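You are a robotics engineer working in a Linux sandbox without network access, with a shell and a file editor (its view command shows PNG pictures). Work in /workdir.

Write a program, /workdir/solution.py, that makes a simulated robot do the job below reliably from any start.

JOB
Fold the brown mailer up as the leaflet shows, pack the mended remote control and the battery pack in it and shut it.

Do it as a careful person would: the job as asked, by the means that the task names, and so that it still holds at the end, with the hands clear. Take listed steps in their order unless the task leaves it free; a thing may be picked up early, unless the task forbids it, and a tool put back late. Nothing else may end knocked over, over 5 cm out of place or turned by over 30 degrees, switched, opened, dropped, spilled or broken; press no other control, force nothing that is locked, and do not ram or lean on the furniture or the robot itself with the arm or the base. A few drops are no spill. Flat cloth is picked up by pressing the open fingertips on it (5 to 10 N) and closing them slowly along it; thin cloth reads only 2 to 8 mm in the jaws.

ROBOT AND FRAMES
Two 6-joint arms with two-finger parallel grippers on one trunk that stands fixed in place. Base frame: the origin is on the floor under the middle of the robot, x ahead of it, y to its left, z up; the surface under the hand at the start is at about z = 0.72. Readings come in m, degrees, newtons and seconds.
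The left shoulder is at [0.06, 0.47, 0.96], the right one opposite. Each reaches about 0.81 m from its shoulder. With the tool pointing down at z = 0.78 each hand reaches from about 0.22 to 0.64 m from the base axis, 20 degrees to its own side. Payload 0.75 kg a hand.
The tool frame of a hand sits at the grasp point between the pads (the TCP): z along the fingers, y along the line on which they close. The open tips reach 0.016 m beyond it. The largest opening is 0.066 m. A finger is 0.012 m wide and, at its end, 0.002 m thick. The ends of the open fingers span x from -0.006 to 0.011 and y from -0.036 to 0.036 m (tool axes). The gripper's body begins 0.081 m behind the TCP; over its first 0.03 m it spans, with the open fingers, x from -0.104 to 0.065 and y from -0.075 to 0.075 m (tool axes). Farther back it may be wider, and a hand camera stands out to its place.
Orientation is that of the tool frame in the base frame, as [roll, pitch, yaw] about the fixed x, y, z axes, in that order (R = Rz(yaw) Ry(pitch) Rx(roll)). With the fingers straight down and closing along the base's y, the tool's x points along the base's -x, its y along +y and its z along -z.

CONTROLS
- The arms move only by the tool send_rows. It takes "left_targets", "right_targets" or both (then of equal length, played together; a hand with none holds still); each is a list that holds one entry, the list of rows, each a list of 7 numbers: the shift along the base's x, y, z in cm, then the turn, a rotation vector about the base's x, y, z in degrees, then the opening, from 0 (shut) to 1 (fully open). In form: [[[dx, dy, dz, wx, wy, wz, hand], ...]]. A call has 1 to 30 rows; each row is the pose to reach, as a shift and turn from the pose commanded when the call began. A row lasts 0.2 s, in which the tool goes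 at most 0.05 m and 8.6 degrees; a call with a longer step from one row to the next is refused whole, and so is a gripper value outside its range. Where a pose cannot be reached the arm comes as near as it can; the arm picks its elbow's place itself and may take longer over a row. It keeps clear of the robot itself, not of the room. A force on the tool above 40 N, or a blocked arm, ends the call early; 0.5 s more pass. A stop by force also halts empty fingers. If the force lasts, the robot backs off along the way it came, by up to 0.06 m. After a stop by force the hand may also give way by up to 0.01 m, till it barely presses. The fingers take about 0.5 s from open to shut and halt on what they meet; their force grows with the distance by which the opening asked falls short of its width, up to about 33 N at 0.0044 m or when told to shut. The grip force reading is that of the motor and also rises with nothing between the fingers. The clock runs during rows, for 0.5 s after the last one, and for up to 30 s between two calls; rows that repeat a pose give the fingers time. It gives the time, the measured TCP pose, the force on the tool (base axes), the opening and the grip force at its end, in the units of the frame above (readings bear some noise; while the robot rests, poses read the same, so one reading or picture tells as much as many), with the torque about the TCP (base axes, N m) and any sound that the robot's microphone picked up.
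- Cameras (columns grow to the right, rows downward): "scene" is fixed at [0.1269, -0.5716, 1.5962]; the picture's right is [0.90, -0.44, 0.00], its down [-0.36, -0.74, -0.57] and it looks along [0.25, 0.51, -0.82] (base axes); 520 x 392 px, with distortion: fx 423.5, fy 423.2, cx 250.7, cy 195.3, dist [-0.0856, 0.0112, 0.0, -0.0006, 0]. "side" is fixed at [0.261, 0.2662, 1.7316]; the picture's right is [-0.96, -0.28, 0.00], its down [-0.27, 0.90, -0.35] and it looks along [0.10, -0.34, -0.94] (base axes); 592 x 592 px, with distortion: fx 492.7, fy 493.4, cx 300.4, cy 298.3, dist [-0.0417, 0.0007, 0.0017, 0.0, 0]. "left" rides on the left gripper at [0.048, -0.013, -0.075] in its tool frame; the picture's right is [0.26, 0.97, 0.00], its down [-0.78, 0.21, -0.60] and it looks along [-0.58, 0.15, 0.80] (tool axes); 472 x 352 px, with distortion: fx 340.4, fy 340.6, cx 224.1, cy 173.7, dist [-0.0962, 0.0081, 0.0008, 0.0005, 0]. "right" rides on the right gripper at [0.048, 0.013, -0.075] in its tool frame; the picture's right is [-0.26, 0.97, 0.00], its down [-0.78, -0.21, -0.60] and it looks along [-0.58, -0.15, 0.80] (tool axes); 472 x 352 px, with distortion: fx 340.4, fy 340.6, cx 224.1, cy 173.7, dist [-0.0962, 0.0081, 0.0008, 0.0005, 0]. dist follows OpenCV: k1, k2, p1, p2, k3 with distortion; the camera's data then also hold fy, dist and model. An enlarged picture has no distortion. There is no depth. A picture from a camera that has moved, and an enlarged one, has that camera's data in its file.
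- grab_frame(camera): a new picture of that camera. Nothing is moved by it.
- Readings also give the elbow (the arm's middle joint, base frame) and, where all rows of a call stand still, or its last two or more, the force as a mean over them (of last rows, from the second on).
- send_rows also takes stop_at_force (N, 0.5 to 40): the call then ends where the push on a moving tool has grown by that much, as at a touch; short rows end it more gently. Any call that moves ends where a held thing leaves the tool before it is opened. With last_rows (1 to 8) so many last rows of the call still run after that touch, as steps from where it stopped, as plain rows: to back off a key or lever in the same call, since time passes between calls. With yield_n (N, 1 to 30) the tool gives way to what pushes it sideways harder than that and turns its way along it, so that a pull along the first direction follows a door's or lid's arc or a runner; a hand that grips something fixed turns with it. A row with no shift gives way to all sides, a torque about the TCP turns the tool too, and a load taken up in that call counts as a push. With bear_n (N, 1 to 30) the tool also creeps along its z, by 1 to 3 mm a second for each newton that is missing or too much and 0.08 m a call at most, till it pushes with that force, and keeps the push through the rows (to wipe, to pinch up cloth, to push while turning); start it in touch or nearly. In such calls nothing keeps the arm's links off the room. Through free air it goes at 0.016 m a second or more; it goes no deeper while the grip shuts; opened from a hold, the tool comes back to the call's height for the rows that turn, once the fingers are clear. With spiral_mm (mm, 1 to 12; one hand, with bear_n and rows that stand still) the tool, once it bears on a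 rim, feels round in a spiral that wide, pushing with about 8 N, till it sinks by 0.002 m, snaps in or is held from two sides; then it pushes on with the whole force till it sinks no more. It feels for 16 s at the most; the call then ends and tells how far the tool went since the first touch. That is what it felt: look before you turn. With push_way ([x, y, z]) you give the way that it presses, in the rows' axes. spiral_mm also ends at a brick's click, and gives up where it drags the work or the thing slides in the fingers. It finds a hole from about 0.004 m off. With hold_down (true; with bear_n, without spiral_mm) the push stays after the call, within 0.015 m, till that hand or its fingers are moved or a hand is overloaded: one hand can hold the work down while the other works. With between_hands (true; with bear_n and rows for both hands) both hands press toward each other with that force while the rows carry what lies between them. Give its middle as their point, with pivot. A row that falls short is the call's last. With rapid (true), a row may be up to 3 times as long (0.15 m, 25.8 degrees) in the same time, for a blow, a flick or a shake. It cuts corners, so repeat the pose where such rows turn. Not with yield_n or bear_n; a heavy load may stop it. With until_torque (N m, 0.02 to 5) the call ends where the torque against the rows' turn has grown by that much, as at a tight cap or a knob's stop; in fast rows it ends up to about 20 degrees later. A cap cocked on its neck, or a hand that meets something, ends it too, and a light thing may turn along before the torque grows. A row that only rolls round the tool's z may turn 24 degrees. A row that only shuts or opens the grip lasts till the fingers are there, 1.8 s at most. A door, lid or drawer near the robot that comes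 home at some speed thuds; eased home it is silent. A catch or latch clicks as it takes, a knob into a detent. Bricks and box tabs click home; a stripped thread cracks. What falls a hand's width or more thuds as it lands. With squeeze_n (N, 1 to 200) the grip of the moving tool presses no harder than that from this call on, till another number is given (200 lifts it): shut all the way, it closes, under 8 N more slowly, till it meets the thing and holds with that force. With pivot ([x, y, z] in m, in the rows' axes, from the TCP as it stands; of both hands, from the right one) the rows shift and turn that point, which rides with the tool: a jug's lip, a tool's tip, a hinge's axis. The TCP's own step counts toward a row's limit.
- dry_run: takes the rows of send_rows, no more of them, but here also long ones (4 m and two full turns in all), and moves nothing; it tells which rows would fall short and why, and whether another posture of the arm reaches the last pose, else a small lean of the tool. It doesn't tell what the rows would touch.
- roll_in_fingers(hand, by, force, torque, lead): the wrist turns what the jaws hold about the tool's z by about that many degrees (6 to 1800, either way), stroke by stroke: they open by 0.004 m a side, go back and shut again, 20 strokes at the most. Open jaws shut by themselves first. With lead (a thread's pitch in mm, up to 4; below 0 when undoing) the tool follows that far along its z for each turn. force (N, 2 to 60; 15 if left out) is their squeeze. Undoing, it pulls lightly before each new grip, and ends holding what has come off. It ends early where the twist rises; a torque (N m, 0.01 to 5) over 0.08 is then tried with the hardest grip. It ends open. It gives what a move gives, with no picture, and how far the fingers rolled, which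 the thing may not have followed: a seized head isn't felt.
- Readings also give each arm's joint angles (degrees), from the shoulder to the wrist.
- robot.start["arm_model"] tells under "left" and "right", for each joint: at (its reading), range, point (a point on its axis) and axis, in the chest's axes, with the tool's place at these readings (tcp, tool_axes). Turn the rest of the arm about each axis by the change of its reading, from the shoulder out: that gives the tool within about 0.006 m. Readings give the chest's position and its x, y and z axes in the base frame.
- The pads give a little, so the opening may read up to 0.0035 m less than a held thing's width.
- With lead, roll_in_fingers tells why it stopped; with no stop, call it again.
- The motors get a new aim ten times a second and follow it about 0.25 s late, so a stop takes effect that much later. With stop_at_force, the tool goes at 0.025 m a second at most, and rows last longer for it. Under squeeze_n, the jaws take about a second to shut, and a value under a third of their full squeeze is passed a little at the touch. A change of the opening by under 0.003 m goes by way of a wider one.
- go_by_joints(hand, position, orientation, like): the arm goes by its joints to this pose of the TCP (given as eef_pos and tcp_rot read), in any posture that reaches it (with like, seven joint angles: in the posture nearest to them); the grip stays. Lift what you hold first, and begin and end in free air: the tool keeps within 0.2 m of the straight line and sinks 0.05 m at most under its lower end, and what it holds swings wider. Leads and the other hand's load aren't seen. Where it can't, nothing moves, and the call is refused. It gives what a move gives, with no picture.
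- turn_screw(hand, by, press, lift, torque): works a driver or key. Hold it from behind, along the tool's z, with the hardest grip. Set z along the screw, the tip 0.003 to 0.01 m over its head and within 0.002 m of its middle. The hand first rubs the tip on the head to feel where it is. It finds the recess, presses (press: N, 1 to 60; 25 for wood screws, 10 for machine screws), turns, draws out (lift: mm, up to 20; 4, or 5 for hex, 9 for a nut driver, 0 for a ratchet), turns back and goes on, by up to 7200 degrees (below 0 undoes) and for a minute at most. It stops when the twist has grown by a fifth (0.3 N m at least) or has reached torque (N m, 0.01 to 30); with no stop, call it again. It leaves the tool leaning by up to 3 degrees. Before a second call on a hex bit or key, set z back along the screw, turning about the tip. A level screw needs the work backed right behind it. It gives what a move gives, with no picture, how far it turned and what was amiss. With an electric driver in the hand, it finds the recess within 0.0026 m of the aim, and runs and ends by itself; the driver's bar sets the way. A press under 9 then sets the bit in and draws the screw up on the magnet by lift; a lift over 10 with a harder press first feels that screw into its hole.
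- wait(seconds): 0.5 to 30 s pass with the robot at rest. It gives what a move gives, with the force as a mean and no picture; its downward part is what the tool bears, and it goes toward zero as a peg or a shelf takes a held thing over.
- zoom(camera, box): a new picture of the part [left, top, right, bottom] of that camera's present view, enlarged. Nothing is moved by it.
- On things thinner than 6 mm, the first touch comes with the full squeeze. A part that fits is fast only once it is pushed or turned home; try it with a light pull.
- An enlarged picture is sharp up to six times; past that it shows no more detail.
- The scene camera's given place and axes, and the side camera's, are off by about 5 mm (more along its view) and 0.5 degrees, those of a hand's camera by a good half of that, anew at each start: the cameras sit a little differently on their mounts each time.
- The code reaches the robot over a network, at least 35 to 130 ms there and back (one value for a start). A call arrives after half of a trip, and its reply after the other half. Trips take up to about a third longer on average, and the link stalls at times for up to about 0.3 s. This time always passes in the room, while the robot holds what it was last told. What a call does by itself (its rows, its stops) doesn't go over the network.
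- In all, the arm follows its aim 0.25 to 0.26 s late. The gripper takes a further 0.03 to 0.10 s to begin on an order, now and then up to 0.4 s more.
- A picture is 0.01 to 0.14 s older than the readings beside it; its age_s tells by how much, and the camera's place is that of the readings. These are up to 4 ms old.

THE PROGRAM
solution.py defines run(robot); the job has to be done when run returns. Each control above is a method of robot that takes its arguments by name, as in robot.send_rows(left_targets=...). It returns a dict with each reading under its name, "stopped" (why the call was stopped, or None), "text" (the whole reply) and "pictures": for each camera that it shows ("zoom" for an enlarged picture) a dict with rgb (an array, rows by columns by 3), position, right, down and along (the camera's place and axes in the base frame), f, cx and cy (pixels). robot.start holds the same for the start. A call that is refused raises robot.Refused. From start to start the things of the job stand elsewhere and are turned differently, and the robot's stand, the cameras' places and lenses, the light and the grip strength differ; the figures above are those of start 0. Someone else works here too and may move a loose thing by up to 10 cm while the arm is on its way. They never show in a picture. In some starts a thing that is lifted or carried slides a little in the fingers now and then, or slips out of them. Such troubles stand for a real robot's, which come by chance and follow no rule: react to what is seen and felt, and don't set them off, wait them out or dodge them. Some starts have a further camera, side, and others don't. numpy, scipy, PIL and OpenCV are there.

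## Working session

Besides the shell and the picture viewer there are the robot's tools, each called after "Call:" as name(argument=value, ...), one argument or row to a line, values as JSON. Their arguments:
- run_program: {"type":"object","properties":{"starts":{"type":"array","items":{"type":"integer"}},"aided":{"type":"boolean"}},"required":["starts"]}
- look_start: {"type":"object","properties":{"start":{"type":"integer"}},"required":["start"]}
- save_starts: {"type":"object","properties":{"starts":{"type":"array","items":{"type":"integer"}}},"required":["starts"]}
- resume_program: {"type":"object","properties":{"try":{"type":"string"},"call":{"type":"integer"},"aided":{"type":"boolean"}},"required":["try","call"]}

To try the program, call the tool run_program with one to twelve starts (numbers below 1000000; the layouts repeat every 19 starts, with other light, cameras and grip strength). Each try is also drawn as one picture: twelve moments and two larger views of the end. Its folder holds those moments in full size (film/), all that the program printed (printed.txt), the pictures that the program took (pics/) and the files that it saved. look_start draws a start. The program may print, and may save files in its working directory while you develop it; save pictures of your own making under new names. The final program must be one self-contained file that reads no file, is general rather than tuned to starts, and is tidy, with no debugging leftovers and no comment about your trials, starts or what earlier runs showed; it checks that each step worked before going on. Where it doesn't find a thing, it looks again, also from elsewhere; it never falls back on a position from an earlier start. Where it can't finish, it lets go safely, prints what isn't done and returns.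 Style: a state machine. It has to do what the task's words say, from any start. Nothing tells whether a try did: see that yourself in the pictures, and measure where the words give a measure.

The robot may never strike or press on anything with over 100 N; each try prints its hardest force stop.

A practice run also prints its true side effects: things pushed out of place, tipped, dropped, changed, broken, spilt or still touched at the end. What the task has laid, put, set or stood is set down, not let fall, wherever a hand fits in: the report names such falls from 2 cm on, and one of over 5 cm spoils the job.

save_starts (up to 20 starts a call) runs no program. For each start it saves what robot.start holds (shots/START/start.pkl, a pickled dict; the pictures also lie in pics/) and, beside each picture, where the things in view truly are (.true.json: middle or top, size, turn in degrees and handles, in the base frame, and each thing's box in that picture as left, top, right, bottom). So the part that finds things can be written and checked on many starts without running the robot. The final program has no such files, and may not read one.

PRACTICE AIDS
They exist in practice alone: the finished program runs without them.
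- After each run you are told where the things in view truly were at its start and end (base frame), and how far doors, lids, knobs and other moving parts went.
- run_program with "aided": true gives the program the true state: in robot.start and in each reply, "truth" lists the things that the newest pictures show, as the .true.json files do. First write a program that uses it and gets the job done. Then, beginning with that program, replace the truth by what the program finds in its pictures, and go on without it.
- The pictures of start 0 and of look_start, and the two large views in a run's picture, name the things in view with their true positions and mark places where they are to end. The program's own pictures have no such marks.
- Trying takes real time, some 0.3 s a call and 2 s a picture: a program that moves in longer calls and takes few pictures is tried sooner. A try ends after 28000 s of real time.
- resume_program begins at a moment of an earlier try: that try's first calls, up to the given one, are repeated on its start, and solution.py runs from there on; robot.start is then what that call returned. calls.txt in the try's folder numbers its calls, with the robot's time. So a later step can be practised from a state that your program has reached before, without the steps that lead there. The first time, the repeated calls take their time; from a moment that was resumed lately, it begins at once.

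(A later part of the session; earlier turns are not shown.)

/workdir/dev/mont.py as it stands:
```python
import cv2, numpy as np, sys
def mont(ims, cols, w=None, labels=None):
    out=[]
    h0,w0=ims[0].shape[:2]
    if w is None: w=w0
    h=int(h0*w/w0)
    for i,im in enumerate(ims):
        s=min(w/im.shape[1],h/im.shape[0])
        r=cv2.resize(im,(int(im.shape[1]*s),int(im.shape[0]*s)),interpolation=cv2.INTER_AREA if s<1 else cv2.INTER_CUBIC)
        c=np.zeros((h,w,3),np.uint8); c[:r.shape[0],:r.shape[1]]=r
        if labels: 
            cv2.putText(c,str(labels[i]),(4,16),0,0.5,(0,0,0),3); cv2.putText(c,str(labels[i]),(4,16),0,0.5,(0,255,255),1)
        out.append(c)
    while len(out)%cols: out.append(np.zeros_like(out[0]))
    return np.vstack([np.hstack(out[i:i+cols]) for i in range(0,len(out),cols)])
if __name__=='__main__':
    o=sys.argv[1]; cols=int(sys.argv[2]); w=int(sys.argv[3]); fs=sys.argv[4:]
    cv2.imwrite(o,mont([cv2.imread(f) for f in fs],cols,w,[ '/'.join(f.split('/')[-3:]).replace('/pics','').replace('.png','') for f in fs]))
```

View /workdir/view/a.png

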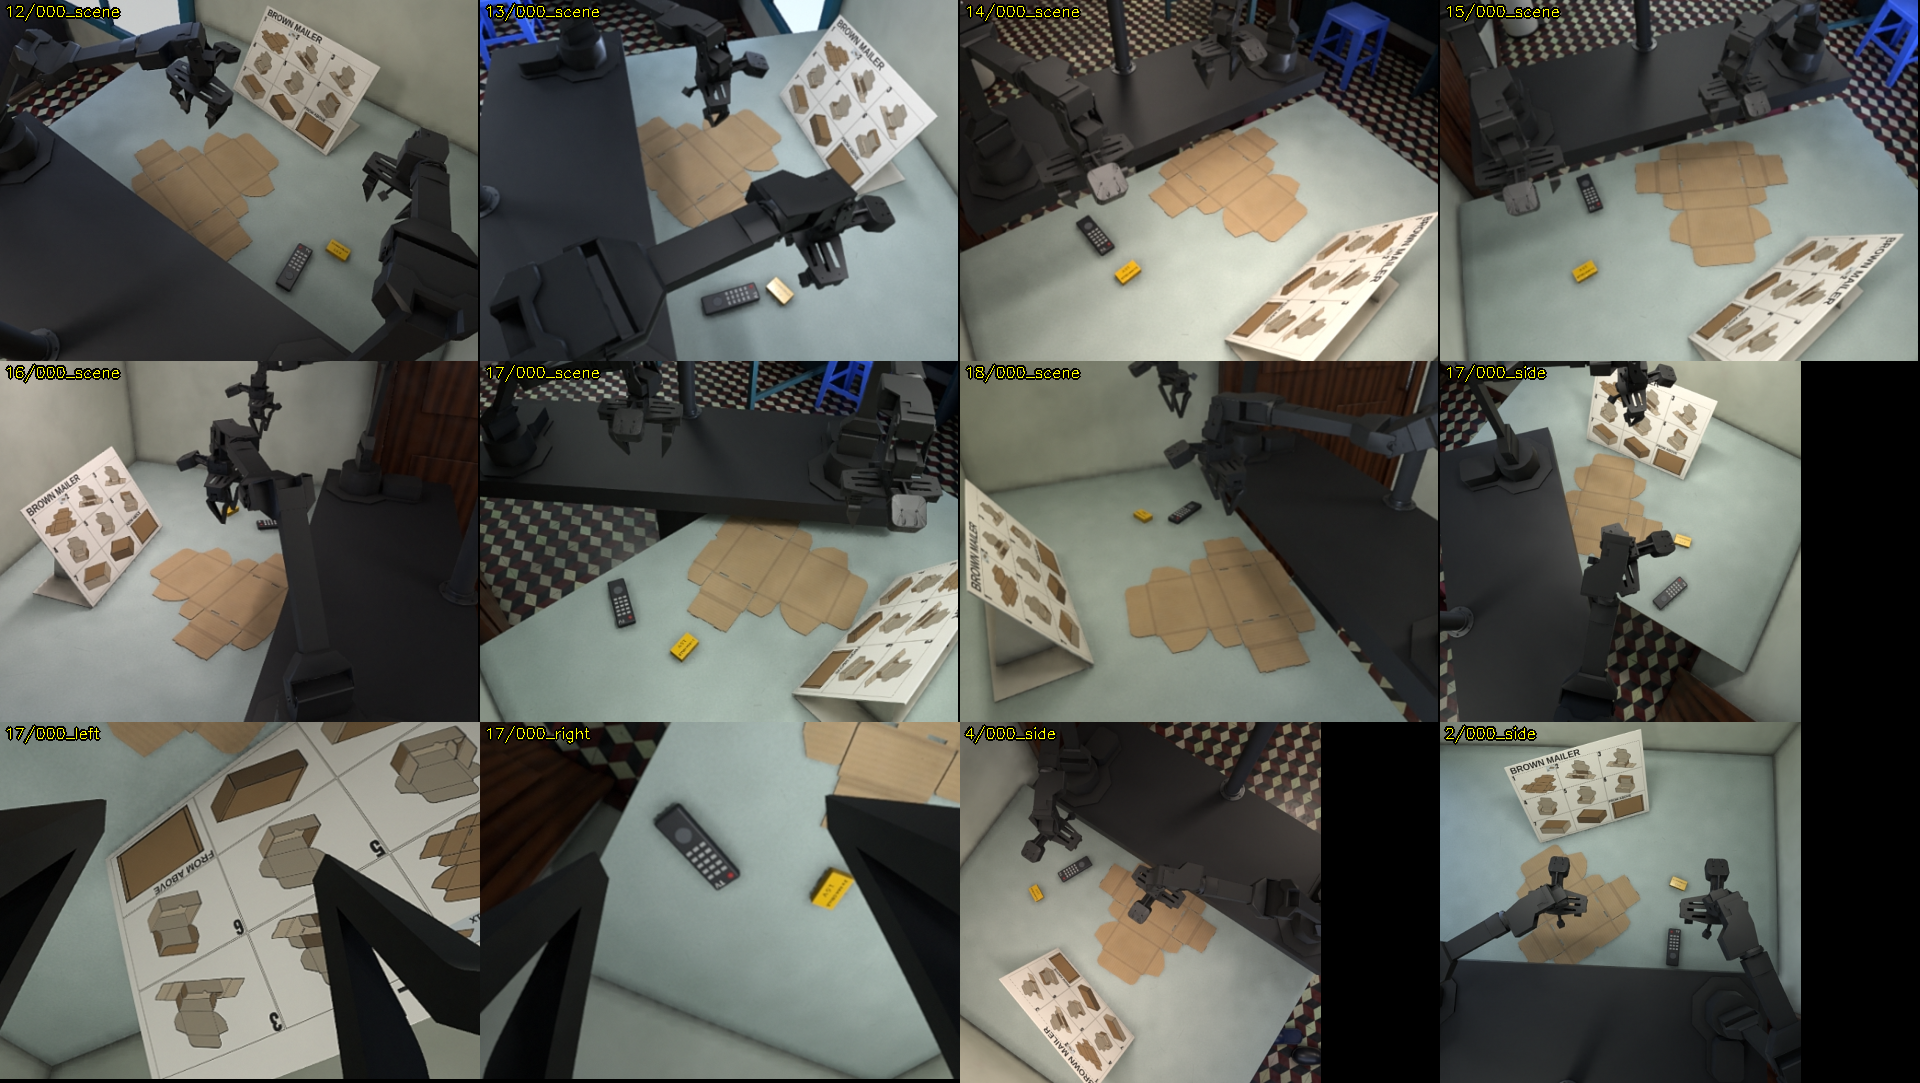

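```bash
cd /workdir; cat > solution.py <<'E'
import numpy as np
from PIL import Image
def run(robot):
    def z(cam,box,name):
        r=robot.zoom(camera=cam,box=box)
        p=r['pictures']['zoom']
        print(name,p['rgb'].shape,{k:v for k,v in p.items() if k!='rgb'})
        Image.fromarray(p['rgb']).save(name+'.png')
        return r
    r=z('side',[100,0,330,200],'leaf')
    print(r['text'])
    for i,(x,y) in enumerate([(125,50),(185,40),(245,25),(135,90),(190,80),(250,65),(145,130),(200,120),(260,105)]):
        z('side',[x-25,y-5,x+55,y+55],'leaf%d'%i)
    z('scene',[210,110,400,270],'blank')
    for t in robot.start['truth']: print(t)
E
```

```text
(no output)
```

Call:
run_program(
  starts=[2],
  aided=true,
)

```text
start 2: the program ran to its end; ended at 4 s after 11 calls; force stops 0; side effects: none; picture: runs/002_start2/film.png
truly, at the start (base frame, m): brown mailer middle [0.326, 0.012, 0.721], turned -55.0 degrees; mended remote control middle [0.248, -0.323, 0.728], turned -93.0 degrees; brown mailer inside top [0.329, 0.014, 0.723], turned -55.0 degrees; battery pack middle [0.473, -0.335, 0.728], turned -110.0 degrees; brown mailer back wall middle [0.399, 0.064, 0.721], turned to -0.0 degrees (shut 90.0, open 0.0); brown mailer front wall middle [0.253, -0.04, 0.721], turned to 0.0 degrees (shut 90.0, open 0.0); brown mailer right outer wall middle [0.401, -0.093, 0.721], turned to -0.0 degrees (shut 90.0, open 0.0); brown mailer right back ear middle [0.468, -0.036, 0.721], turned to 0.0 degrees (shut 90.0, open 0.0); brown mailer left outer wall middle [0.251, 0.117, 0.721], turned to -0.0 degrees (shut 90.0, open 0.0); brown mailer left back ear middle [0.327, 0.162, 0.721], turned to 0.0 degrees (shut 90.0, open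 0.0); brown mailer lid middle [0.47, 0.115, 0.721], turned to -0.0 degrees (shut 90.0, open 0.0); brown mailer right wall top middle [0.42, -0.121, 0.721], turned to 0.0 degrees (shut 90.0, open 0.0); brown mailer right front ear middle [0.324, -0.138, 0.721], turned to -0.0 degrees (shut 90.0, open 0.0); brown mailer left wall top middle [0.231, 0.145, 0.721], turned to 0.0 degrees (shut 90.0, open 0.0); brown mailer left front ear middle [0.184, 0.059, 0.721], turned to -0.0 degrees (shut 90.0, open 0.0); brown mailer right lid wing middle [0.535, 0.026, 0.721], turned to 0.0 degrees (shut 90.0, open 0.0)
truly, at the end (base frame, m): brown mailer middle [0.326, 0.012, 0.721], turned -55.0 degrees; mended remote control middle [0.248, -0.323, 0.728], turned -93.0 degrees; brown mailer inside top [0.329, 0.014, 0.723], turned -55.0 degrees; battery pack middle [0.473, -0.335, 0.728], turned -110.0 degrees; brown mailer back wall middle [0.399, 0.064, 0.721], turned to -0.0 degrees (shut 90.0, open 0.0); brown mailer front wall middle [0.253, -0.04, 0.721], turned to 0.0 degrees (shut 90.0, open 0.0); brown mailer right outer wall middle [0.401, -0.093, 0.721], turned to -0.0 degrees (shut 90.0, open 0.0); brown mailer right back ear middle [0.468, -0.036, 0.721], turned to 0.0 degrees (shut 90.0, open 0.0); brown mailer left outer wall middle [0.251, 0.117, 0.721], turned to -0.0 degrees (shut 90.0, open 0.0); brown mailer left back ear middle [0.327, 0.162, 0.721], turned to 0.0 degrees (shut 90.0, open 0.0); brown mailer lid middle [0.47, 0.115, 0.721], turned to -0.0 degrees (shut 90.0, open 0.0); brown mailer right wall top middle [0.42, -0.121, 0.721], turned to 0.0 degrees (shut 90.0, open 0.0); brown mailer right front ear middle [0.324, -0.138, 0.721], turned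 to -0.0 degrees (shut 90.0, open 0.0); brown mailer left wall top middle [0.231, 0.145, 0.721], turned to 0.0 degrees (shut 90.0, open 0.0); brown mailer left front ear middle [0.184, 0.059, 0.721], turned to -0.0 degrees (shut 90.0, open 0.0); brown mailer right lid wing middle [0.535, 0.026, 0.721], turned to 0.0 degrees (shut 90.0, open 0.0)
truly, parts that move: brown mailer back wall turns from 90 (shut) to 0 (open) degrees: -0 at the start, -0 to -0 on the way, -0 at the end; brown mailer front wall turns from 90 (shut) to 0 (open) degrees: 0 at the start, 0 to 0 on the way, 0 at the end; brown mailer right outer wall turns from 90 (shut) to 0 (open) degrees: -0 at the start, -0 to -0 on the way, -0 at the end; brown mailer right back ear turns from 90 (shut) to 0 (open) degrees: 0 at the start, 0 to 0 on the way, 0 at the end; brown mailer left outer wall turns from 90 (shut) to 0 (open) degrees: -0 at the start, -0 to -0 on the way, -0 at the end; brown mailer left back ear turns from 90 (shut) to 0 (open) degrees: 0 at the start, 0 to 0 on the way, 0 at the end; brown mailer lid turns from 90 (shut) to 0 (open) degrees: -0 at the start, -0 to -0 on the way, -0 at the end; brown mailer right wall top turns from 90 (shut) to 0 (open) degrees: 0 at the start, 0 to 0 on the way, 0 at the end
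yaw': -110.0, 'tilt': 0, 'foot_top_z': [0.72, 0.736]}
{'name': 'brown mailer back wall', 'centre': [0.399, 0.064, 0.721], 'moves': 'turns', 'axis': [0.58, -0.81, 0.0], 'pivot': [0.374, 0.046, 0.721], 'now': -0.0, 'shut_open': [90.0, 0.0]}
{'name': 'brown mailer front wall', 'centre': [0.253, -0.04, 0.721], 'moves': 'turns', 'axis': [-0.58, 0.81, 0.0], 'pivot': [0.278, -0.022, 0.721], 'now': 0.0, 'shut_open': [90.0, 0.0]}
{'name': 'brown mailer right outer wall', 'centre': [0.401, -0.093, 0.721], 'moves': 'turns', 'axis': [-0.81, -0.58, 0.0], 'pivot': [0.383, -0.068, 0.721], 'now': -0.0, 'shut_open': [90.0, 0.0]}
{'name': 'brown mailer right back ear', 'centre': [0.468, -0.036, 0.721], 'handles': [[0.477, -0.055, 0.721]], 'moves': 'turns', 'axis': [-0.81, -0.58, 0.0], 'pivot': [0.454, -0.013, 0.721], 'now': 0.0, 'shut_open': [90.0, 0.0]}
{'name': 'brown mailer left outer wall', 'centre': [0.251, 0.117, 0.721], 'moves': 'turns', 'axis': [0.81, 0.58, 0.0], 'pivot': [0.269, 0.092, 0.721], 'now': -0.0, 'shut_open': [90.0, 0.0]}
{'name': 'brown mailer left back ear', 'centre': [0.327, 0.162, 0.721], 'handles': [[0.312, 0.176, 0.721]], 'moves': 'turns', 'axis': [0.81, 0.58, 0.0], 'pivot': [0.344, 0.142, 0.721], 'now': 0.0, 'shut_open': [90.0, 0.0]}
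{'name': 'brown mailer lid', 'centre': [0.47, 0.115, 0.721], 'moves': 'turns', 'axis': [0.58, -0.81, 0.0], 'pivot': [0.424, 0.081, 0.721], 'now': -0.0, 'shut_open': [90.0, 0.0]}
{'name': 'brown mailer right wall top', 'centre': [0.42, -0.121, 0.721], 'moves': 'turns', 'axis': [-0.81, -0.58, 0.0], 'pivot': [0.418, -0.118, 0.721], 'now': 0.0, 'shut_open': [90.0, 0.0]}
{'name': 'brown mailer right front ear', 'centre': [0.324, -0.138, 0.721], 'handles': [[0.339, -0.153, 0.721]], 'moves': 'turns', 'axis': [-0.81, -0.58, 0.0], 'pivot': [0.307, -0.118, 0.721], 'now': -0.0, 'shut_open': [90.0, 0.0]}
{'name': 'brown mailer left wall top', 'centre': [0.231, 0.145, 0.721], 'moves': 'turns', 'axis': [0.81, 0.58, 0.0], 'pivot': [0.233, 0.142, 0.721], 'now': 0.0, 'shut_open': [90.0, 0.0]}
{'name': 'brown mailer left front ear', 'centre': [0.184, 0.059, 0.721], 'handles': [[0.175, 0.079, 0.721]], 'moves': 'turns', 'axis': [0.81, 0.58, 0.0], 'pivot': [0.197, 0.037, 0.721], 'now': -0.0, 'shut_open': [90.0, 0.0]}
{'name': 'brown mailer right lid wing', 'centre': [0.535, 0.026, 0.721], 'handles': [[0.557, 0.016, 0.721]], 'moves': 'turns', 'axis': [-0.81, -0.58, 0.0], 'pivot': [0.519, 0.043, 0.721], 'now': 0.0, 'shut_open': [90.0, 0.0]}
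```

```bash
cd /workdir; ls -R runs/002_start2 | head -60; head -c 2500 runs/002_start2/printed.txt; cat runs/002_start2/calls.txt; python3 dev/mont.py view/a.png 3 600 runs/002_start2/leaf?.png
```

```text
runs/002_start2:
blank.png
calls.txt
film
film.png
leaf.png
leaf0.png
leaf1.png
leaf2.png
leaf3.png
leaf4.png
leaf5.png
leaf6.png
leaf7.png
leaf8.png
pics
printed.txt
solution.py

runs/002_start2/film:
00_0s.png
01_0s.png
02_0s.png
03_0s.png
04_0s.png
05_0s.png
06_4s.png
07_4s.png
08_4s.png
09_4s.png
10_4s.png
11_4s.png

runs/002_start2/pics:
000_left.json
000_left.png
000_right.json
000_right.png
000_scene.json
000_scene.png
000_side.json
000_side.png
001_zoom.json
001_zoom.png
002_zoom.json
002_zoom.png
003_zoom.json
003_zoom.png
004_zoom.json
004_zoom.png
005_zoom.json
005_zoom.png
006_zoom.json
006_zoom.png
007_zoom.json
007_zoom.png
008_zoom.json
008_zoom.png
009_zoom.json
009_zoom.png
leaf (592, 592, 3) {'position': array([ 0.2528, -0.1529,  1.8212]), 'right': array([ 0.0492, -0.9988,  0.    ]), 'down': array([-0.9913, -0.0488, -0.1221]), 'along': array([ 0.122 ,  0.006 , -0.9925]), 'f': 1287.4, 'cx': 516.1, 'cy': 783.6, 'age_s': 0.073}
2.51 times; it has an f, cx and cy of its own
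leaf0 (592, 592, 3) {'position': array([ 0.2528, -0.1529,  1.8212]), 'right': array([ 0.0492, -0.9988,  0.    ]), 'down': array([-0.9913, -0.0488, -0.1221]), 'along': array([ 0.122 ,  0.006 , -0.9925]), 'f': 3667.0, 'cx': 1462.9, 'cy': 1919.3, 'age_s': 0.098}
leaf1 (592, 592, 3) {'position': array([ 0.2528, -0.1529,  1.8212]), 'right': array([ 0.0492, -0.9988,  0.    ]), 'down': array([-0.9913, -0.0488, -0.1221]), 'along': array([ 0.122 ,  0.006 , -0.9925]), 'f': 3705.0, 'cx': 1033.2, 'cy': 2005.7, 'age_s': 0.076}
leaf2 (592, 592, 3) {'position': array([ 0.2528, -0.1529,  1.8212]), 'right': array([ 0.0492, -0.9988,  0.    ]), 'down': array([-0.9913, -0.0488, -0.1221]), 'along': array([ 0.122 ,  0.006 , -0.9925]), 'f': 3728.2, 'cx': 595.0, 'cy': 2126.5, 'age_s': 0.097}
leaf3 (592, 592, 3) {'position': array([ 0.2528, -0.1529,  1.8212]), 'right': array([ 0.0492, -0.9988,  0.    ]), 'down': array([-0.9913, -0.0488, -0.1221]), 'along': array([ 0.122 ,  0.006 , -0.9925]), 'f': 3693.5, 'cx': 1394.1, 'cy': 1633.2, 'age_s': 0.081}
leaf4 (592, 592, 3) {'position': array([ 0.2528, -0.1529,  1.8212]), 'right': array([ 0.0492, -0.9988,  0.    ]), 'down': array([-0.9913, -0.0488, -0.1221]), 'along': array([ 0.122 ,  0.006 , -0.9925]), 'f': 3720.4, 'cx': 996.8, 'cy': 1713.7, 'age_s': 0.099}
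leaf5 (592, 592, 3) {'position': array([ 0.2528, -0.1529,  1.8212]), 'right': array([ 0.0492, -0.9988,  0.    ]), 'down': array([-0.9913, -0.0488, -0.1221]), 'along': array([ 0.122 ,  0.006 , -0.9925]), 'f': 3743.8, 'cx': 557.9, 'cy': 1832.5, 'age_s': 0.084}
leaf6 (592, 592, 3) {'position': array([ 0.2528, -0.1529,  1.8212]), 'right': array([ 0.0492, -0.9988,  0.    ]), 'down': array([-0.9913, -0.0488, -0.1221]), 'along': array([ 0.122 ,  0.006 , -0.9925]), 'f': 3712.7, 'cx': 1323.3, 'cy': 1343.9, 'age_s': 0.102}
leaf7 (592, 592, 3) {'position': array([ 0.2528, -0.1529,  1.8212]), 'right': array([ 0.0492, -0.9988,  0.    ]), 'down': array([-0.9913, -0.0488, -0.1221]), 'along': array([ 0.122 ,  0.006 , -0.9925]), 'f': 3739.8, 'cx': 924.7, 'cy': 1423.0, 'age_s': 0.087}
leaf8 (592, 592, 3) {'position': array([ 0.2528, -0.1529,  1.8212]), 'right': array([ 0.0492, -0.9988,  0.    ]), 'down':1 0.1 s zoom
2 0.5 s zoom
3 0.9 s zoom
4 1.3 s zoom
5 1.8 s zoom
6 2.2 s zoom
7 2.7 s zoom
8 3.1 s zoom
9 3.6 s zoom
10 4.0 s zoom
11 4.4 s zoom
```

View /workdir/view/a.png

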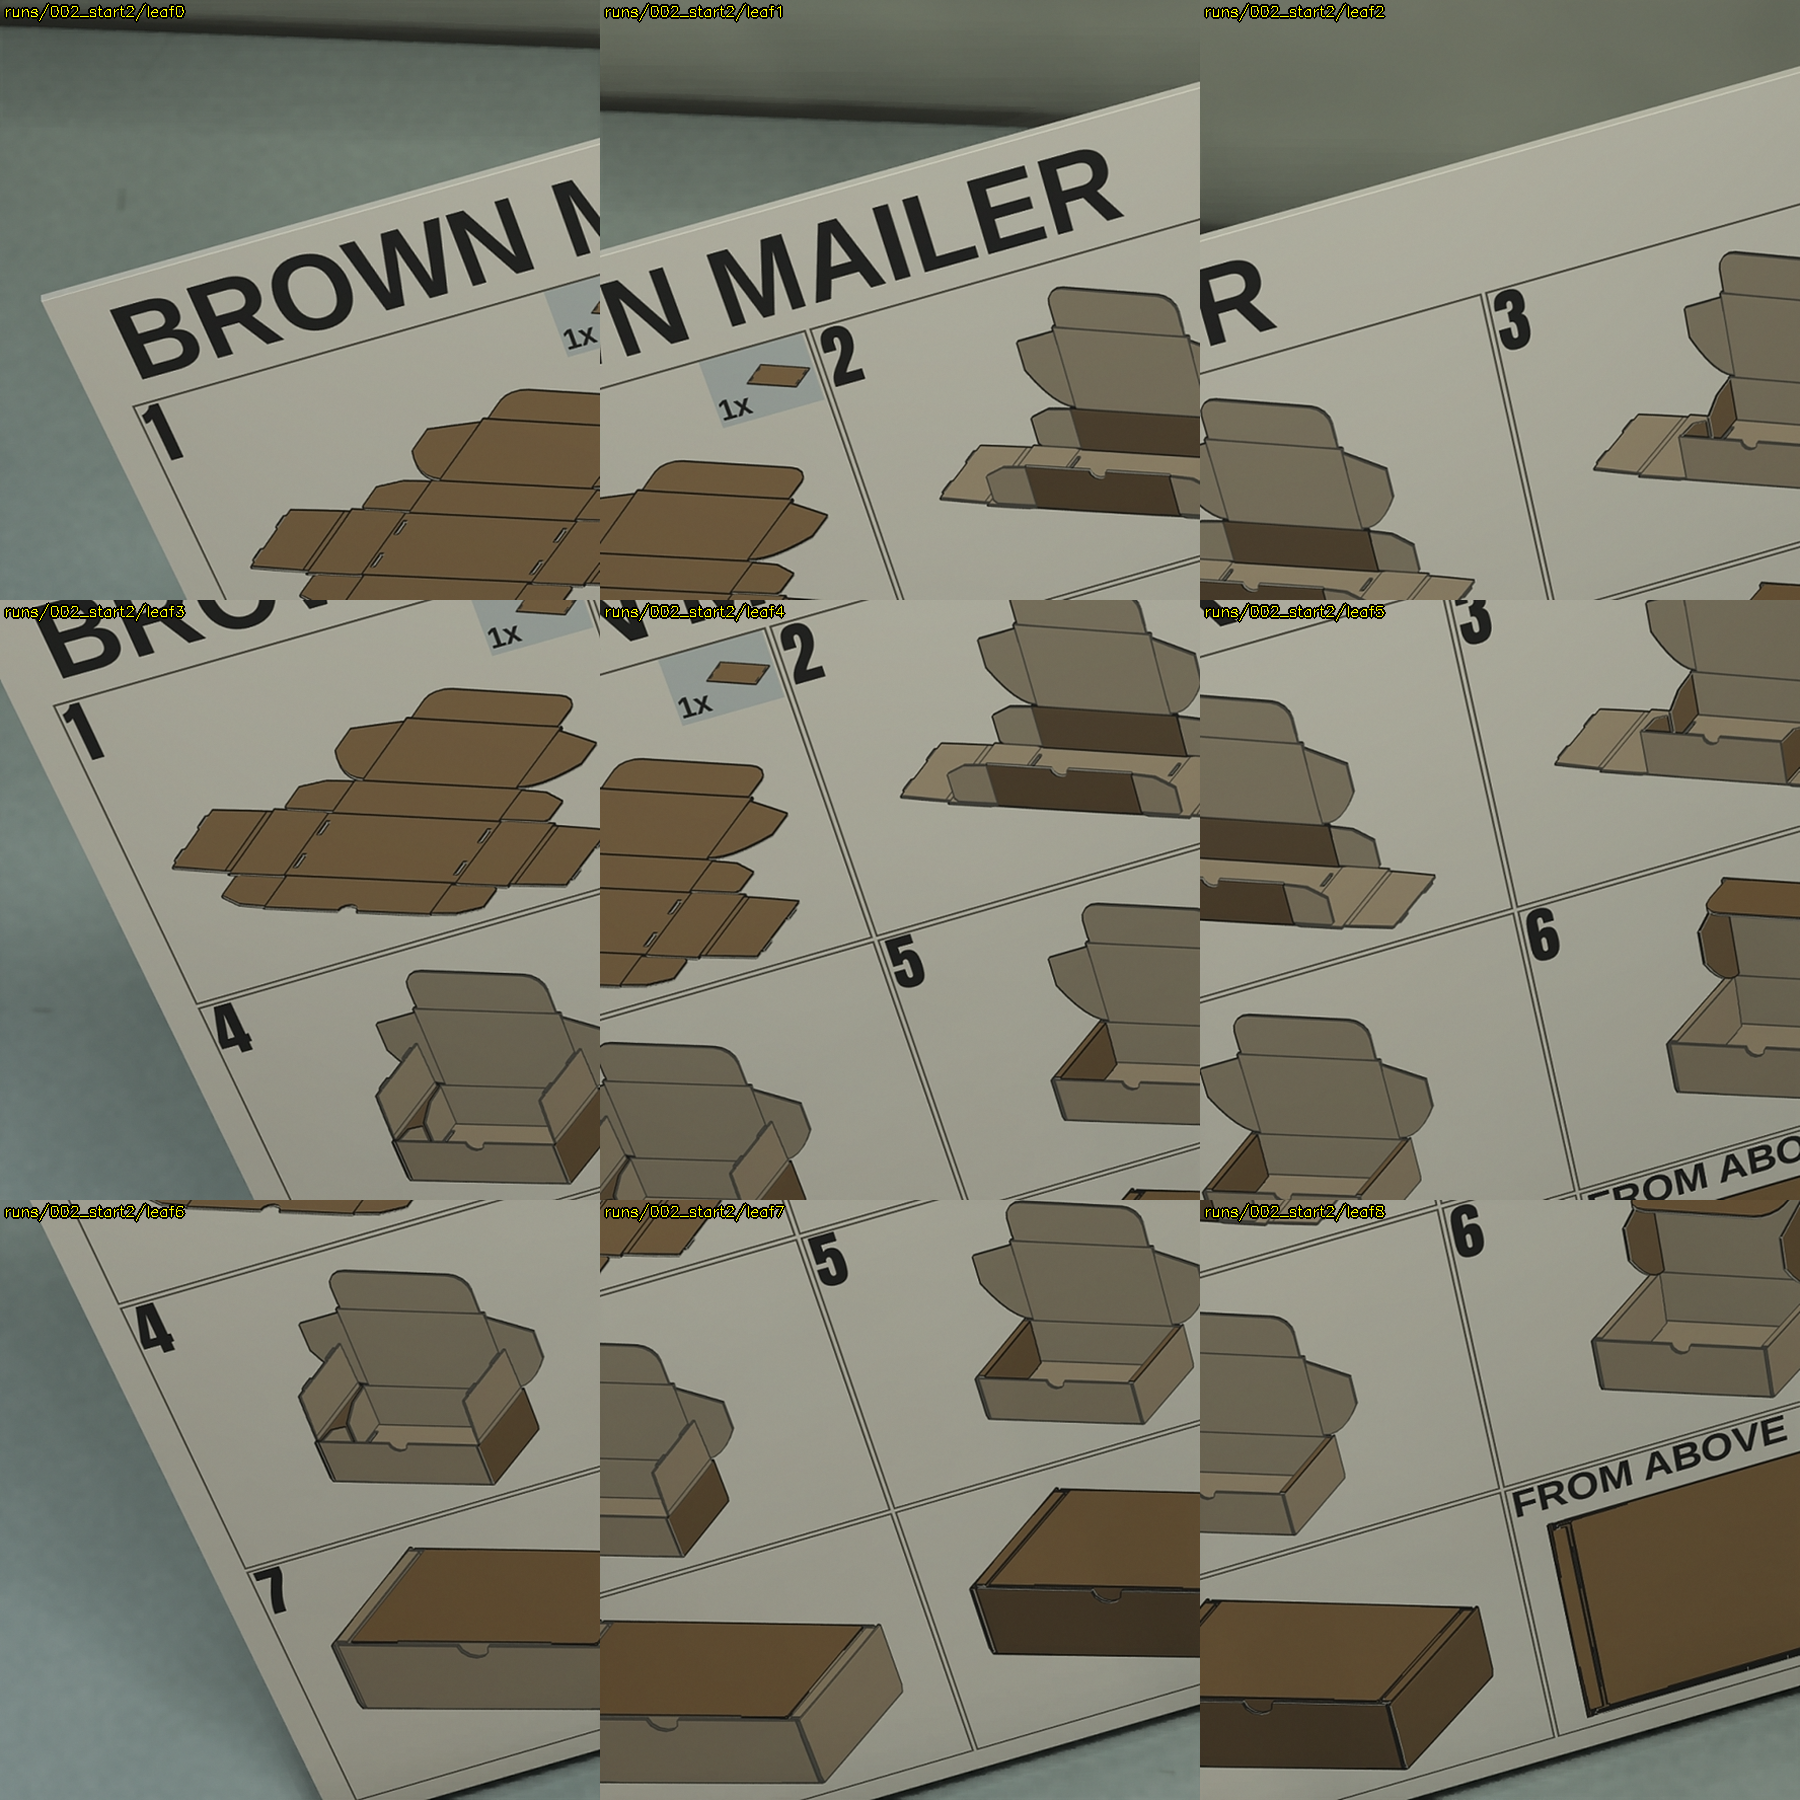

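```bash
cd /workdir; cat > dev/geo0.py <<'E'
import json,numpy as np
acc={}
for i in range(19):
    T={}
    for c in ['scene','side','left','right']:
        for t in json.load(open(f'/workdir/shots/{i}/pics/000_{c}.true.json'))['things']: T[t['name']]=t
    m=T['brown mailer']; c=np.array(m['centre'])
    # refine yaw from pivots
    num=0;den=0
    y0=np.radians(m['yaw'])
    vs=[]
    for a,b in (('left outer wall','right outer wall'),):
        if 'brown mailer '+a in T and 'brown mailer '+b in T:
            d=np.array(T['brown mailer '+b]['centre'])-np.array(T['brown mailer '+a]['centre']); y0=np.arctan2(d[1],d[0])
    R=np.array([[np.cos(y0),-np.sin(y0),0],[np.sin(y0),np.cos(y0),0],[0,0,1]])
    for n,t in T.items():
        if n.startswith('brown mailer '):
            for k in ('centre','pivot','top'):
                if k in t: acc.setdefault((n,k),[]).append(R.T@(np.array(t[k])-c))
            if 'handles' in t: acc.setdefault((n,'h'),[]).append(R.T@(np.array(t['handles'][0])-c))
            if 'axis' in t: acc.setdefault((n,'ax'),[]).append(R.T@np.array(t['axis'])/1000)
            if 'shut_open' in t: acc.setdefault((n,'so'),[]).append(np.array(t['shut_open'])/1000)
for k in sorted(acc): print(k,len(acc[k]),np.round(np.mean(acc[k],0)*1000,1))
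E
python3 dev/geo0.py; python3 -c "import mujoco; print(mujoco.__version__)"
```

```text
('brown mailer back wall', 'ax') 19 [ 1. -0.  0.]
('brown mailer back wall', 'centre') 19 [-0.  89.5  0. ]
('brown mailer back wall', 'pivot') 19 [ 0.  58.9  0. ]
('brown mailer back wall', 'so') 19 [90.  0.]
('brown mailer front wall', 'ax') 19 [-1.  0.  0.]
('brown mailer front wall', 'centre') 19 [  0.1 -89.3   0. ]
('brown mailer front wall', 'pivot') 19 [  0. -59.   0.]
('brown mailer front wall', 'so') 19 [90.  0.]
('brown mailer inside', 'top') 19 [0.1 4.  2. ]
('brown mailer left back ear', 'ax') 19 [0. 1. 0.]
('brown mailer left back ear', 'centre') 19 [-121.2   88.1    0. ]
('brown mailer left back ear', 'h') 19 [-141.8   84.1    0. ]
('brown mailer left back ear', 'pivot') 19 [-94.8  90.2   0. ]
('brown mailer left back ear', 'so') 19 [90.  0.]
('brown mailer left front ear', 'ax') 13 [-0.  1.  0.]
('brown mailer left front ear', 'centre') 13 [-121.   -88.3    0. ]
('brown mailer left front ear', 'h') 13 [-141.9  -84.3    0. ]
('brown mailer left front ear', 'pivot') 13 [-94.8 -90.3   0. ]
('brown mailer left front ear', 'so') 13 [90.  0.]
('brown mailer left inner wall', 'ax') 1 [-0.  1.  0.]
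('brown mailer left inner wall', 'centre') 1 [-197.1   -0.4    0. ]
('brown mailer left inner wall', 'h') 1 [-2.192e+02 -1.000e-01  0.000e+00]
('brown mailer left inner wall', 'pivot') 1 [-167.    -0.6    0. ]
('brown mailer left inner wall', 'so') 1 [90.  0.]
('brown mailer left lid wing', 'ax') 9 [0. 1. 0.]
('brown mailer left lid wing', 'centre') 9 [-109.5  178.2    0. ]
('brown mailer left lid wing', 'h') 9 [-131.   190.4    0. ]
('brown mailer left lid wing', 'pivot') 9 [-86.8 175.7   0. ]
('brown mailer left lid wing', 'so') 9 [90.  0.]
('brown mailer left outer wall', 'ax') 18 [0. 1. 0.]
('brown mailer left outer wall', 'centre') 18 [-1.291e+02 -1.000e-01  0.000e+00]
('brown mailer left outer wall', 'pivot') 18 [-98.2  -0.1   0. ]
('brown mailer left outer wall', 'so') 18 [90.  0.]
('brown mailer left wall top', 'ax') 13 [0. 1. 0.]
('brown mailer left wall top', 'centre') 13 [-1.627e+02 -1.000e-01  0.000e+00]
('brown mailer left wall top', 'pivot') 13 [-1.594e+02 -1.000e-01  0.000e+00]
('brown mailer left wall top', 'so') 13 [90.  0.]
('brown mailer lid', 'ax') 17 [ 1. -0.  0.]
('brown mailer lid', 'centre') 17 [  0.3 177.4   0. ]
('brown mailer lid', 'pivot') 17 [1.000e-01 1.199e+02 0.000e+00]
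('brown mailer lid', 'so') 17 [90.  0.]
('brown mailer right back ear', 'ax') 19 [-0. -1.  0.]
('brown mailer right back ear', 'centre') 19 [121.2  88.1   0. ]
('brown mailer right back ear', 'h') 19 [142.   84.1   0. ]
('brown mailer right back ear', 'pivot') 19 [94.9 90.1  0. ]
('brown mailer right back ear', 'so') 19 [90.  0.]
('brown mailer right front ear', 'ax') 16 [-0. -1.  0.]
('brown mailer right front ear', 'centre') 16 [121.2 -88.3   0. ]
('brown mailer right front ear', 'h') 16 [141.9 -84.3   0. ]
('brown mailer right front ear', 'pivot') 16 [ 94.8 -90.4   0. ]
('brown mailer right front ear', 'so') 16 [90.  0.]
('brown mailer right inner wall', 'ax') 13 [ 0. -1.  0.]
('brown mailer right inner wall', 'centre') 13 [196.3  -0.2   0. ]
('brown mailer right inner wall', 'h') 13 [ 2.184e+02 -1.000e-01  0.000e+00]
('brown mailer right inner wall', 'pivot') 13 [ 1.661e+02 -1.000e-01  0.000e+00]
('brown mailer right inner wall', 'so') 13 [90.  0.]
('brown mailer right lid wing', 'ax') 13 [ 0. -1.  0.]
('brown mailer right lid wing', 'centre') 13 [109.6 178.4   0. ]
('brown mailer right lid wing', 'h') 13 [131.1 190.5   0. ]
('brown mailer right lid wing', 'pivot') 13 [ 87.1 175.6   0. ]
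('brown mailer right lid wing', 'so') 13 [90.  0.]
('brown mailer right outer wall', 'ax') 19 [-0. -1.  0.]
('brown mailer right outer wall', 'centre') 19 [ 1.29e+02 -1.00e-01  0.00e+00]
('brown mailer right outer wall', 'pivot') 19 [98.3 -0.2  0. ]
('brown mailer right outer wall', 'so') 19 [90.  0.]
('brown mailer right wall top', 'ax') 18 [-0. -1.  0.]
('brown mailer right wall top', 'centre') 18 [ 1.629e+02 -1.000e-01  0.000e+00]
('brown mailer right wall top', 'pivot') 18 [ 1.594e+02 -1.000e-01  0.000e+00]
('brown mailer right wall top', 'so') 18 [90.  0.]
('brown mailer tuck flap', 'ax') 1 [ 1. -0.  0.]
('brown mailer tuck flap', 'centre') 1 [  0.3 261.6   0. ]
('brown mailer tuck flap', 'h') 1 [1.000e-01 2.804e+02 0.000e+00]
('brown mailer tuck flap', 'pivot') 1 [  0.5 233.9   0. ]
('brown mailer tuck flap', 'so') 1 [90.  0.]
3.10.0
```

View /workdir/runs/002_start2/blank.png

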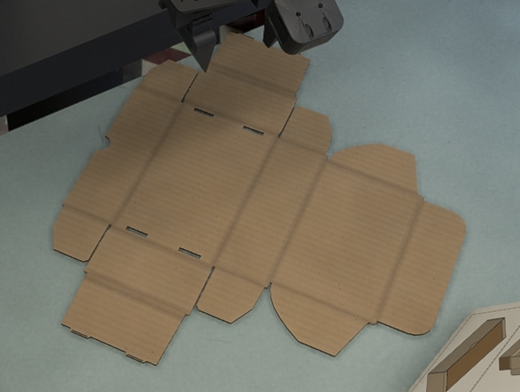

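```bash
cd /workdir; cat > dev/xlib.py <<'E'
import numpy as np, cv2, pickle, time
from scipy.spatial.transform import Rotation as Ro
from PIL import Image
np.set_printoptions(precision=4,suppress=True,linewidth=150)
def rpy(a): return Ro.from_euler('xyz',a,degrees=True).as_matrix()
def rv(v): return Ro.from_rotvec(np.array(v,float),degrees=True).as_matrix()
def unit(v): v=np.array(v,float); return v/np.linalg.norm(v)
def frame(z,y):
    z=unit(z); y=np.array(y,float); y=unit(y-z*(y@z)); return np.column_stack([np.cross(y,z),y,z])
DOWN=frame([0,0,-1],[0,1,0])
class X:
    def __init__(s,robot,cmd=None):
        s.r=robot; s.last=robot.start; s.n=0
        s.cmd={h:[np.array(s.last[h+'_eef_pos']),rpy(s.last[h+'_tcp_rot']),1.0] for h in ('left','right')}
        s.T={}; s.upd(robot.start); s.log=[]
    def upd(s,r):
        for t in r.get('truth',[]) or []: s.T[t['name'].replace('brown mailer ','')]=t
    def pos(s,h): return np.array(s.last[h+'_eef_pos'])
    def rot(s,h): return rpy(s.last[h+'_tcp_rot'])
    def force(s,h): return np.array(s.last[h+'_wrist_force'])
    def path(s,h,wps,step=0.04,dstep=8):
        p,R,g=s.cmd[h]; out=[]
        for w in wps:
            p1=p if w[0] is None else np.array(w[0],float); R1=R if w[1] is None else w[1]; g1=g if w[2] is None else w[2]
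            v=Ro.from_matrix(R1@R.T).as_rotvec(degrees=True)
            n=max(1,int(np.ceil(max(np.linalg.norm(p1-p)/step,np.linalg.norm(v)/dstep))))
            for i in range(1,n+1): out.append((p+(p1-p)*i/n,rv(v*i/n)@R,g1))
            p,R,g=p1,R1,g1
        return out
    def play(s,paths,**kw):
        n=max(len(v) for v in paths.values())
        paths={h:v+[v[-1]]*(n-len(v)) for h,v in paths.items()}
        for i in range(0,n,30):
            a={}
            for h,v in paths.items():
                p0,R0,_=s.cmd[h]
                a[h+'_targets']=[[[*map(float,(p-p0)*100),*map(float,Ro.from_matrix(R@R0.T).as_rotvec(degrees=True)),float(g)] for p,R,g in v[i:i+30]]]
            t=time.time()
            r=s.r.send_rows(**a,**kw); s.last=r; s.upd(r); s.n+=1
            for h,v in paths.items(): s.cmd[h]=list(v[i:i+30][-1])
            if r['stopped']:
                print('STOPPED',r['stopped'])
                for h in paths: s.cmd[h][0]=s.pos(h); s.cmd[h][1]=s.rot(h)
                break
        return r
    def go(s,h,p=None,R=None,g=None,step=0.04,dstep=8,**kw):
        return s.play({h:s.path(h,[(p,R,g)],step,dstep)},**kw)
    def go2(s,l,r,step=0.04,dstep=8,**kw):
        return s.play({'left':s.path('left',[l],step,dstep),'right':s.path('right',[r],step,dstep)},**kw)
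    def save(s,name,p):
        Image.fromarray(p['rgb']).save(name+'.png')
        pickle.dump({'cam':{k:v for k,v in p.items() if k!='rgb'},'read':{k:v for k,v in s.last.items() if k not in('pictures',)}},open(name+'.pkl','wb'))
    def grab(s,cam,name=None):
        r=s.r.grab_frame(camera=cam); s.upd(r); p=r['pictures'][cam]
        if name: s.save(name,p)
        return p
    def zoom(s,cam,P,half,name=None):
        c=s.r.start['pictures'][cam] if not hasattr(s,'cams') else s.cams[cam]
        d=np.array(P)-c['position']; z=d@c['along']
        x,y=d@c['right']/z,d@c['down']/z; k=1+c['dist'][0]*(x*x+y*y)
        u=c['cx']+c['f']*x*k; v=c['cy']+c['f']*y*k; w=half*c['f']/z
        H,W=c['rgb'].shape[:2]; hh=w*H/W
        box=[int(max(0,u-w)),int(max(0,v-hh)),int(min(W,u+w)),int(min(H,v+hh))]
        r=s.r.zoom(camera=cam,box=box); s.upd(r); p=r['pictures']['zoom']
        if name: s.save(name,p)
        return p
    def angles(s):
        return ' '.join(''.join(w[0] for w in k.split())+'=%.0f'%t['now'] for k,t in sorted(s.T.items()) if 'now' in t and abs(t['now'])>0.5)
    def box(s):
        m=s.T['brown mailer']; y=np.radians(m['yaw']); c=np.array(m['centre']); c[2]=0.72
        ax=s.T['back wall']['axis'] if 'back wall' in s.T else None
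        R=np.array([[np.cos(y),-np.sin(y),0],[np.sin(y),np.cos(y),0],[0,0,1]])
        return c,R
E
cat > dev/mk.sh <<'E'
#!/bin/bash
cat /workdir/dev/xlib.py "$@" > /workdir/solution.py
E
chmod +x dev/mk.sh
cat > dev/e1.py <<'E'
def run(robot):
    x=X(robot); c,B=x.box()
    t=time.time()
    r=x.go2(([0.3,0.42,1.0],DOWN,1),([0.35,-0.42,1.0],DOWN,1))
    print(time.time()-t,list(r.keys()),list(r['pictures'].keys())); print(r['text'])
    for i,(a,b) in enumerate([(0,0),(0.12,0),(0.19,0),(0.12,0.1),(0.11,-0.08),(0,-0.08),(0.1,0.18),(0.05,0.25),(-0.17,0),(-0.08,0.22)]):
        x.zoom('side',c+B@[a,b,0],0.1,'b%d'%i)
    x.zoom('side',c+B@[0,0.08,0],0.28,'ball')
    # gripper views: finger axis across the view of the side camera
    P=np.array([0.38,-0.1,1.05])
    cam=robot.start['pictures']['side']['position']
    v=unit(P-cam)
    z=unit(np.array([0.3,1,0])-v*(v@[0.3,1,0]))
    R=frame(z,np.cross(z,v))
    if R[2,0]>0: R=frame(z,-np.cross(z,v))
    for nm,Rk,g in (('gx',R,1),('gxs',R,0),('gy',R@rv([0,0,90]),0),('gx2',R@rv([0,0,170]),0.5)):
        x.go('right',P,Rk,g); x.go('right'); 
        print(nm,x.pos('right'),x.last['right_tcp_rot'],x.last['right_joint angles'],x.last['right_opening'])
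        x.zoom('side',P-z*0.04,0.075,nm+'_a'); x.zoom('side',P-z*0.1,0.16,nm+'_b'); x.zoom('scene',P-z*0.1,0.2,nm+'_c'); x.grab('right',nm+'_h')
E
dev/mk.sh dev/e1.py
```

```text
(no output)
```

Call:
run_program(
  starts=[10],
  aided=true,
)

```text
start 10: the program ran to its end; ended at 26 s after 36 calls; force stops 0; side effects: none; picture: runs/003_start10/film.png
truly, at the start (base frame, m): brown mailer middle [0.297, 0.023, 0.721], turned -93.0 degrees; mended remote control middle [0.319, -0.323, 0.728], turned -59.0 degrees; brown mailer inside top [0.301, 0.023, 0.723], turned -93.0 degrees; battery pack middle [0.489, -0.375, 0.728], turned -84.0 degrees; brown mailer back wall middle [0.386, 0.019, 0.721], turned to -0.0 degrees (shut 90.0, open 0.0); brown mailer right inner wall middle [0.287, -0.173, 0.721], turned to 0.0 degrees (shut 90.0, open 0.0); brown mailer lid middle [0.474, 0.014, 0.721], turned to -0.0 degrees (shut 90.0, open 0.0); brown mailer right back ear middle [0.379, -0.102, 0.721], turned to 0.0 degrees (shut 90.0, open 0.0); brown mailer left back ear middle [0.391, 0.14, 0.721], turned to 0.0 degrees (shut 90.0, open 0.0); brown mailer right outer wall middle [0.29, -0.106, 0.721], turned to -0.0 degrees (shut 90.0, open 0.0); brown mailer left outer wall middle [0.303, 0.152, 0.721], turned to -0.0 degrees (shut 90.0, open 0.0); brown mailer right wall top middle [0.289, -0.14, 0.721], turned to 0.0 degrees (shut 90.0, open 0.0); brown mailer front wall middle [0.208, 0.027, 0.721], turned to 0.0 degrees (shut 90.0, open 0.0); brown mailer right lid wing middle [0.47, -0.095, 0.721], turned to 0.0 degrees (shut 90.0, open 0.0); brown mailer left lid wing middle [0.48, 0.124, 0.721], turned to 0.0 degrees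 (shut 90.0, open 0.0); brown mailer left wall top middle [0.305, 0.186, 0.721], turned to 0.0 degrees (shut 90.0, open 0.0)
truly, at the end (base frame, m): brown mailer middle [0.297, 0.023, 0.721], turned -93.0 degrees; mended remote control middle [0.319, -0.323, 0.728], turned -59.0 degrees; brown mailer inside top [0.301, 0.023, 0.723], turned -93.0 degrees; battery pack middle [0.489, -0.375, 0.728], turned -84.0 degrees; brown mailer right back ear middle [0.379, -0.102, 0.721], turned to 0.0 degrees (shut 90.0, open 0.0); brown mailer right outer wall middle [0.29, -0.106, 0.721], turned to -0.0 degrees (shut 90.0, open 0.0); brown mailer right wall top middle [0.289, -0.14, 0.721], turned to 0.0 degrees (shut 90.0, open 0.0); brown mailer right lid wing middle [0.47, -0.095, 0.721], turned to 0.0 degrees (shut 90.0, open 0.0); brown mailer back wall middle [0.386, 0.019, 0.721], turned to -0.0 degrees (shut 90.0, open 0.0); brown mailer right inner wall middle [0.287, -0.173, 0.721], turned to 0.0 degrees (shut 90.0, open 0.0); brown mailer lid middle [0.474, 0.014, 0.721], turned to -0.0 degrees (shut 90.0, open 0.0); brown mailer left inner wall middle [0.306, 0.219, 0.721], turned to 0.0 degrees (shut 90.0, open 0.0); brown mailer right front ear middle [0.203, -0.094, 0.721], turned to -0.0 degrees (shut 90.0, open 0.0); brown mailer left wall top middle [0.305, 0.186, 0.721], turned to 0.0 degrees (shut 90.0, open 0.0); brown mailer front wall middle [0.208, 0.027, 0.721], turned to 0.0 degrees (shut 90.0, open 0.0); brown mailer tuck flap middle [0.558, 0.01, 0.721], turned to -0.0 degrees (shut 90.0, open 0.0)
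truly, parts that move: brown mailer back wall turns from 90 (shut) to 0 (open) degrees: -0 at the start, -0 to -0 on the way, -0 at the end; brown mailer right inner wall turns from 90 (shut) to 0 (open) degrees: 0 at the start, 0 to 0 on the way, 0 at the end; brown mailer lid turns from 90 (shut) to 0 (open) degrees: -0 at the start, -0 to -0 on the way, -0 at the end; brown mailer right back ear turns from 90 (shut) to 0 (open) degrees: 0 at the start, 0 to 0 on the way, 0 at the end; brown mailer left back ear turns from 90 (shut) to 0 (open) degrees: 0 at the start, 0 to 0 on the way, 0 at the end; brown mailer right outer wall turns from 90 (shut) to 0 (open) degrees: -0 at the start, -0 to -0 on the way, -0 at the end; brown mailer left outer wall turns from 90 (shut) to 0 (open) degrees: -0 at the start, -0 to -0 on the way, -0 at the end; brown mailer right wall top turns from 90 (shut) to 0 (open) degrees: 0 at the start, 0 to 0 on the way, 0 at the end
3.77982497215271 ['stopped', 'text', 'clock', 'left_eef_pos', 'left_tcp_rot', 'left_wrist_force', 'left_ft_torque', 'left_opening', 'left_gripper_force', 'left_joint angles', 'left_elbow', 'right_eef_pos', 'right_tcp_rot', 'right_wrist_force', 'right_ft_torque', 'right_opening', 'right_gripper_force', 'right_joint angles', 'right_elbow', "left joints allow a turn about the tool's z of", "right joints allow a turn about the tool's z of", 'chest position', 'chest axes', 'truth', 'pictures'] []
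clock: 2.8
left_eef_pos: [0.2998, 0.4188, 1.0109]
left_tcp_rot: [-179.1, 0.0, -179.9]
left_wrist_force: [2.5, -0.4, 1.0]
left_ft_torque: [0.05, -0.04, 0.02]
left_opening: 0.0659
left_gripper_force: 0.0
left_joint angles: [11.3, -20.8, 0.0, 120.6, 0.9, 80.1, 11.2]
left_elbow: [0.0109, 0.4792, 1.2618]
right_eef_pos: [0.3534, -0.4179, 1.0008]
right_tcp_rot: [179.7, -0.4, 180.0]
right_wrist_force: [2.4, 1.0, 1.1]
right_ft_torque: [-0.03, 0.03, -0.04]
right_opening: 0.0661
right_gripper_force: 0.1
right_joint angles: [9.9, -10.0, 0.0, 112.6, 0.3, 77.8, 9.7]
right_elbow: [0.0658, -0.4688, 1.2673]
left joints allow a turn about the tool's z of: [180.0, -160.0]
right joints allow a turn about the tool's z of: [160.0, -180.0]
chest position: [-0.0001, 0.0001, 0.96]
chest axes: [[1.0, 0.0, 0.0], [0.0, 1.0, 0.0], [0.0, 0.0, 1.0]]
gx [ 0.3781 -0.1032  1.0435] [-109.3, 72.6, -36.2] [34.6, 4.3, 0.0, 125.4, 125.0, 47.9, -157.2] 0.0661
gxs [ 0.3786 -0.1031  1.0448] [-107.8, 72.5, -34.8] [34.6, 4.4, 0.0, 125.3, 125.5, 48.2, -157.7] 0.0
gy [ 0.3815 -0.1006  1.0445] [95.7, 17.3, 162.7] [35.2, 4.6, 0.0, 125.0, 127.0, 46.9, -69.2] 0.0
gx2 [ 0.3809 -0.1002  1.0381] [106.2, -62.2, 146.7] [35.4, 4.5, 0.0, 124.9, 125.4, 45.2, 12.6] 0.0329
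```

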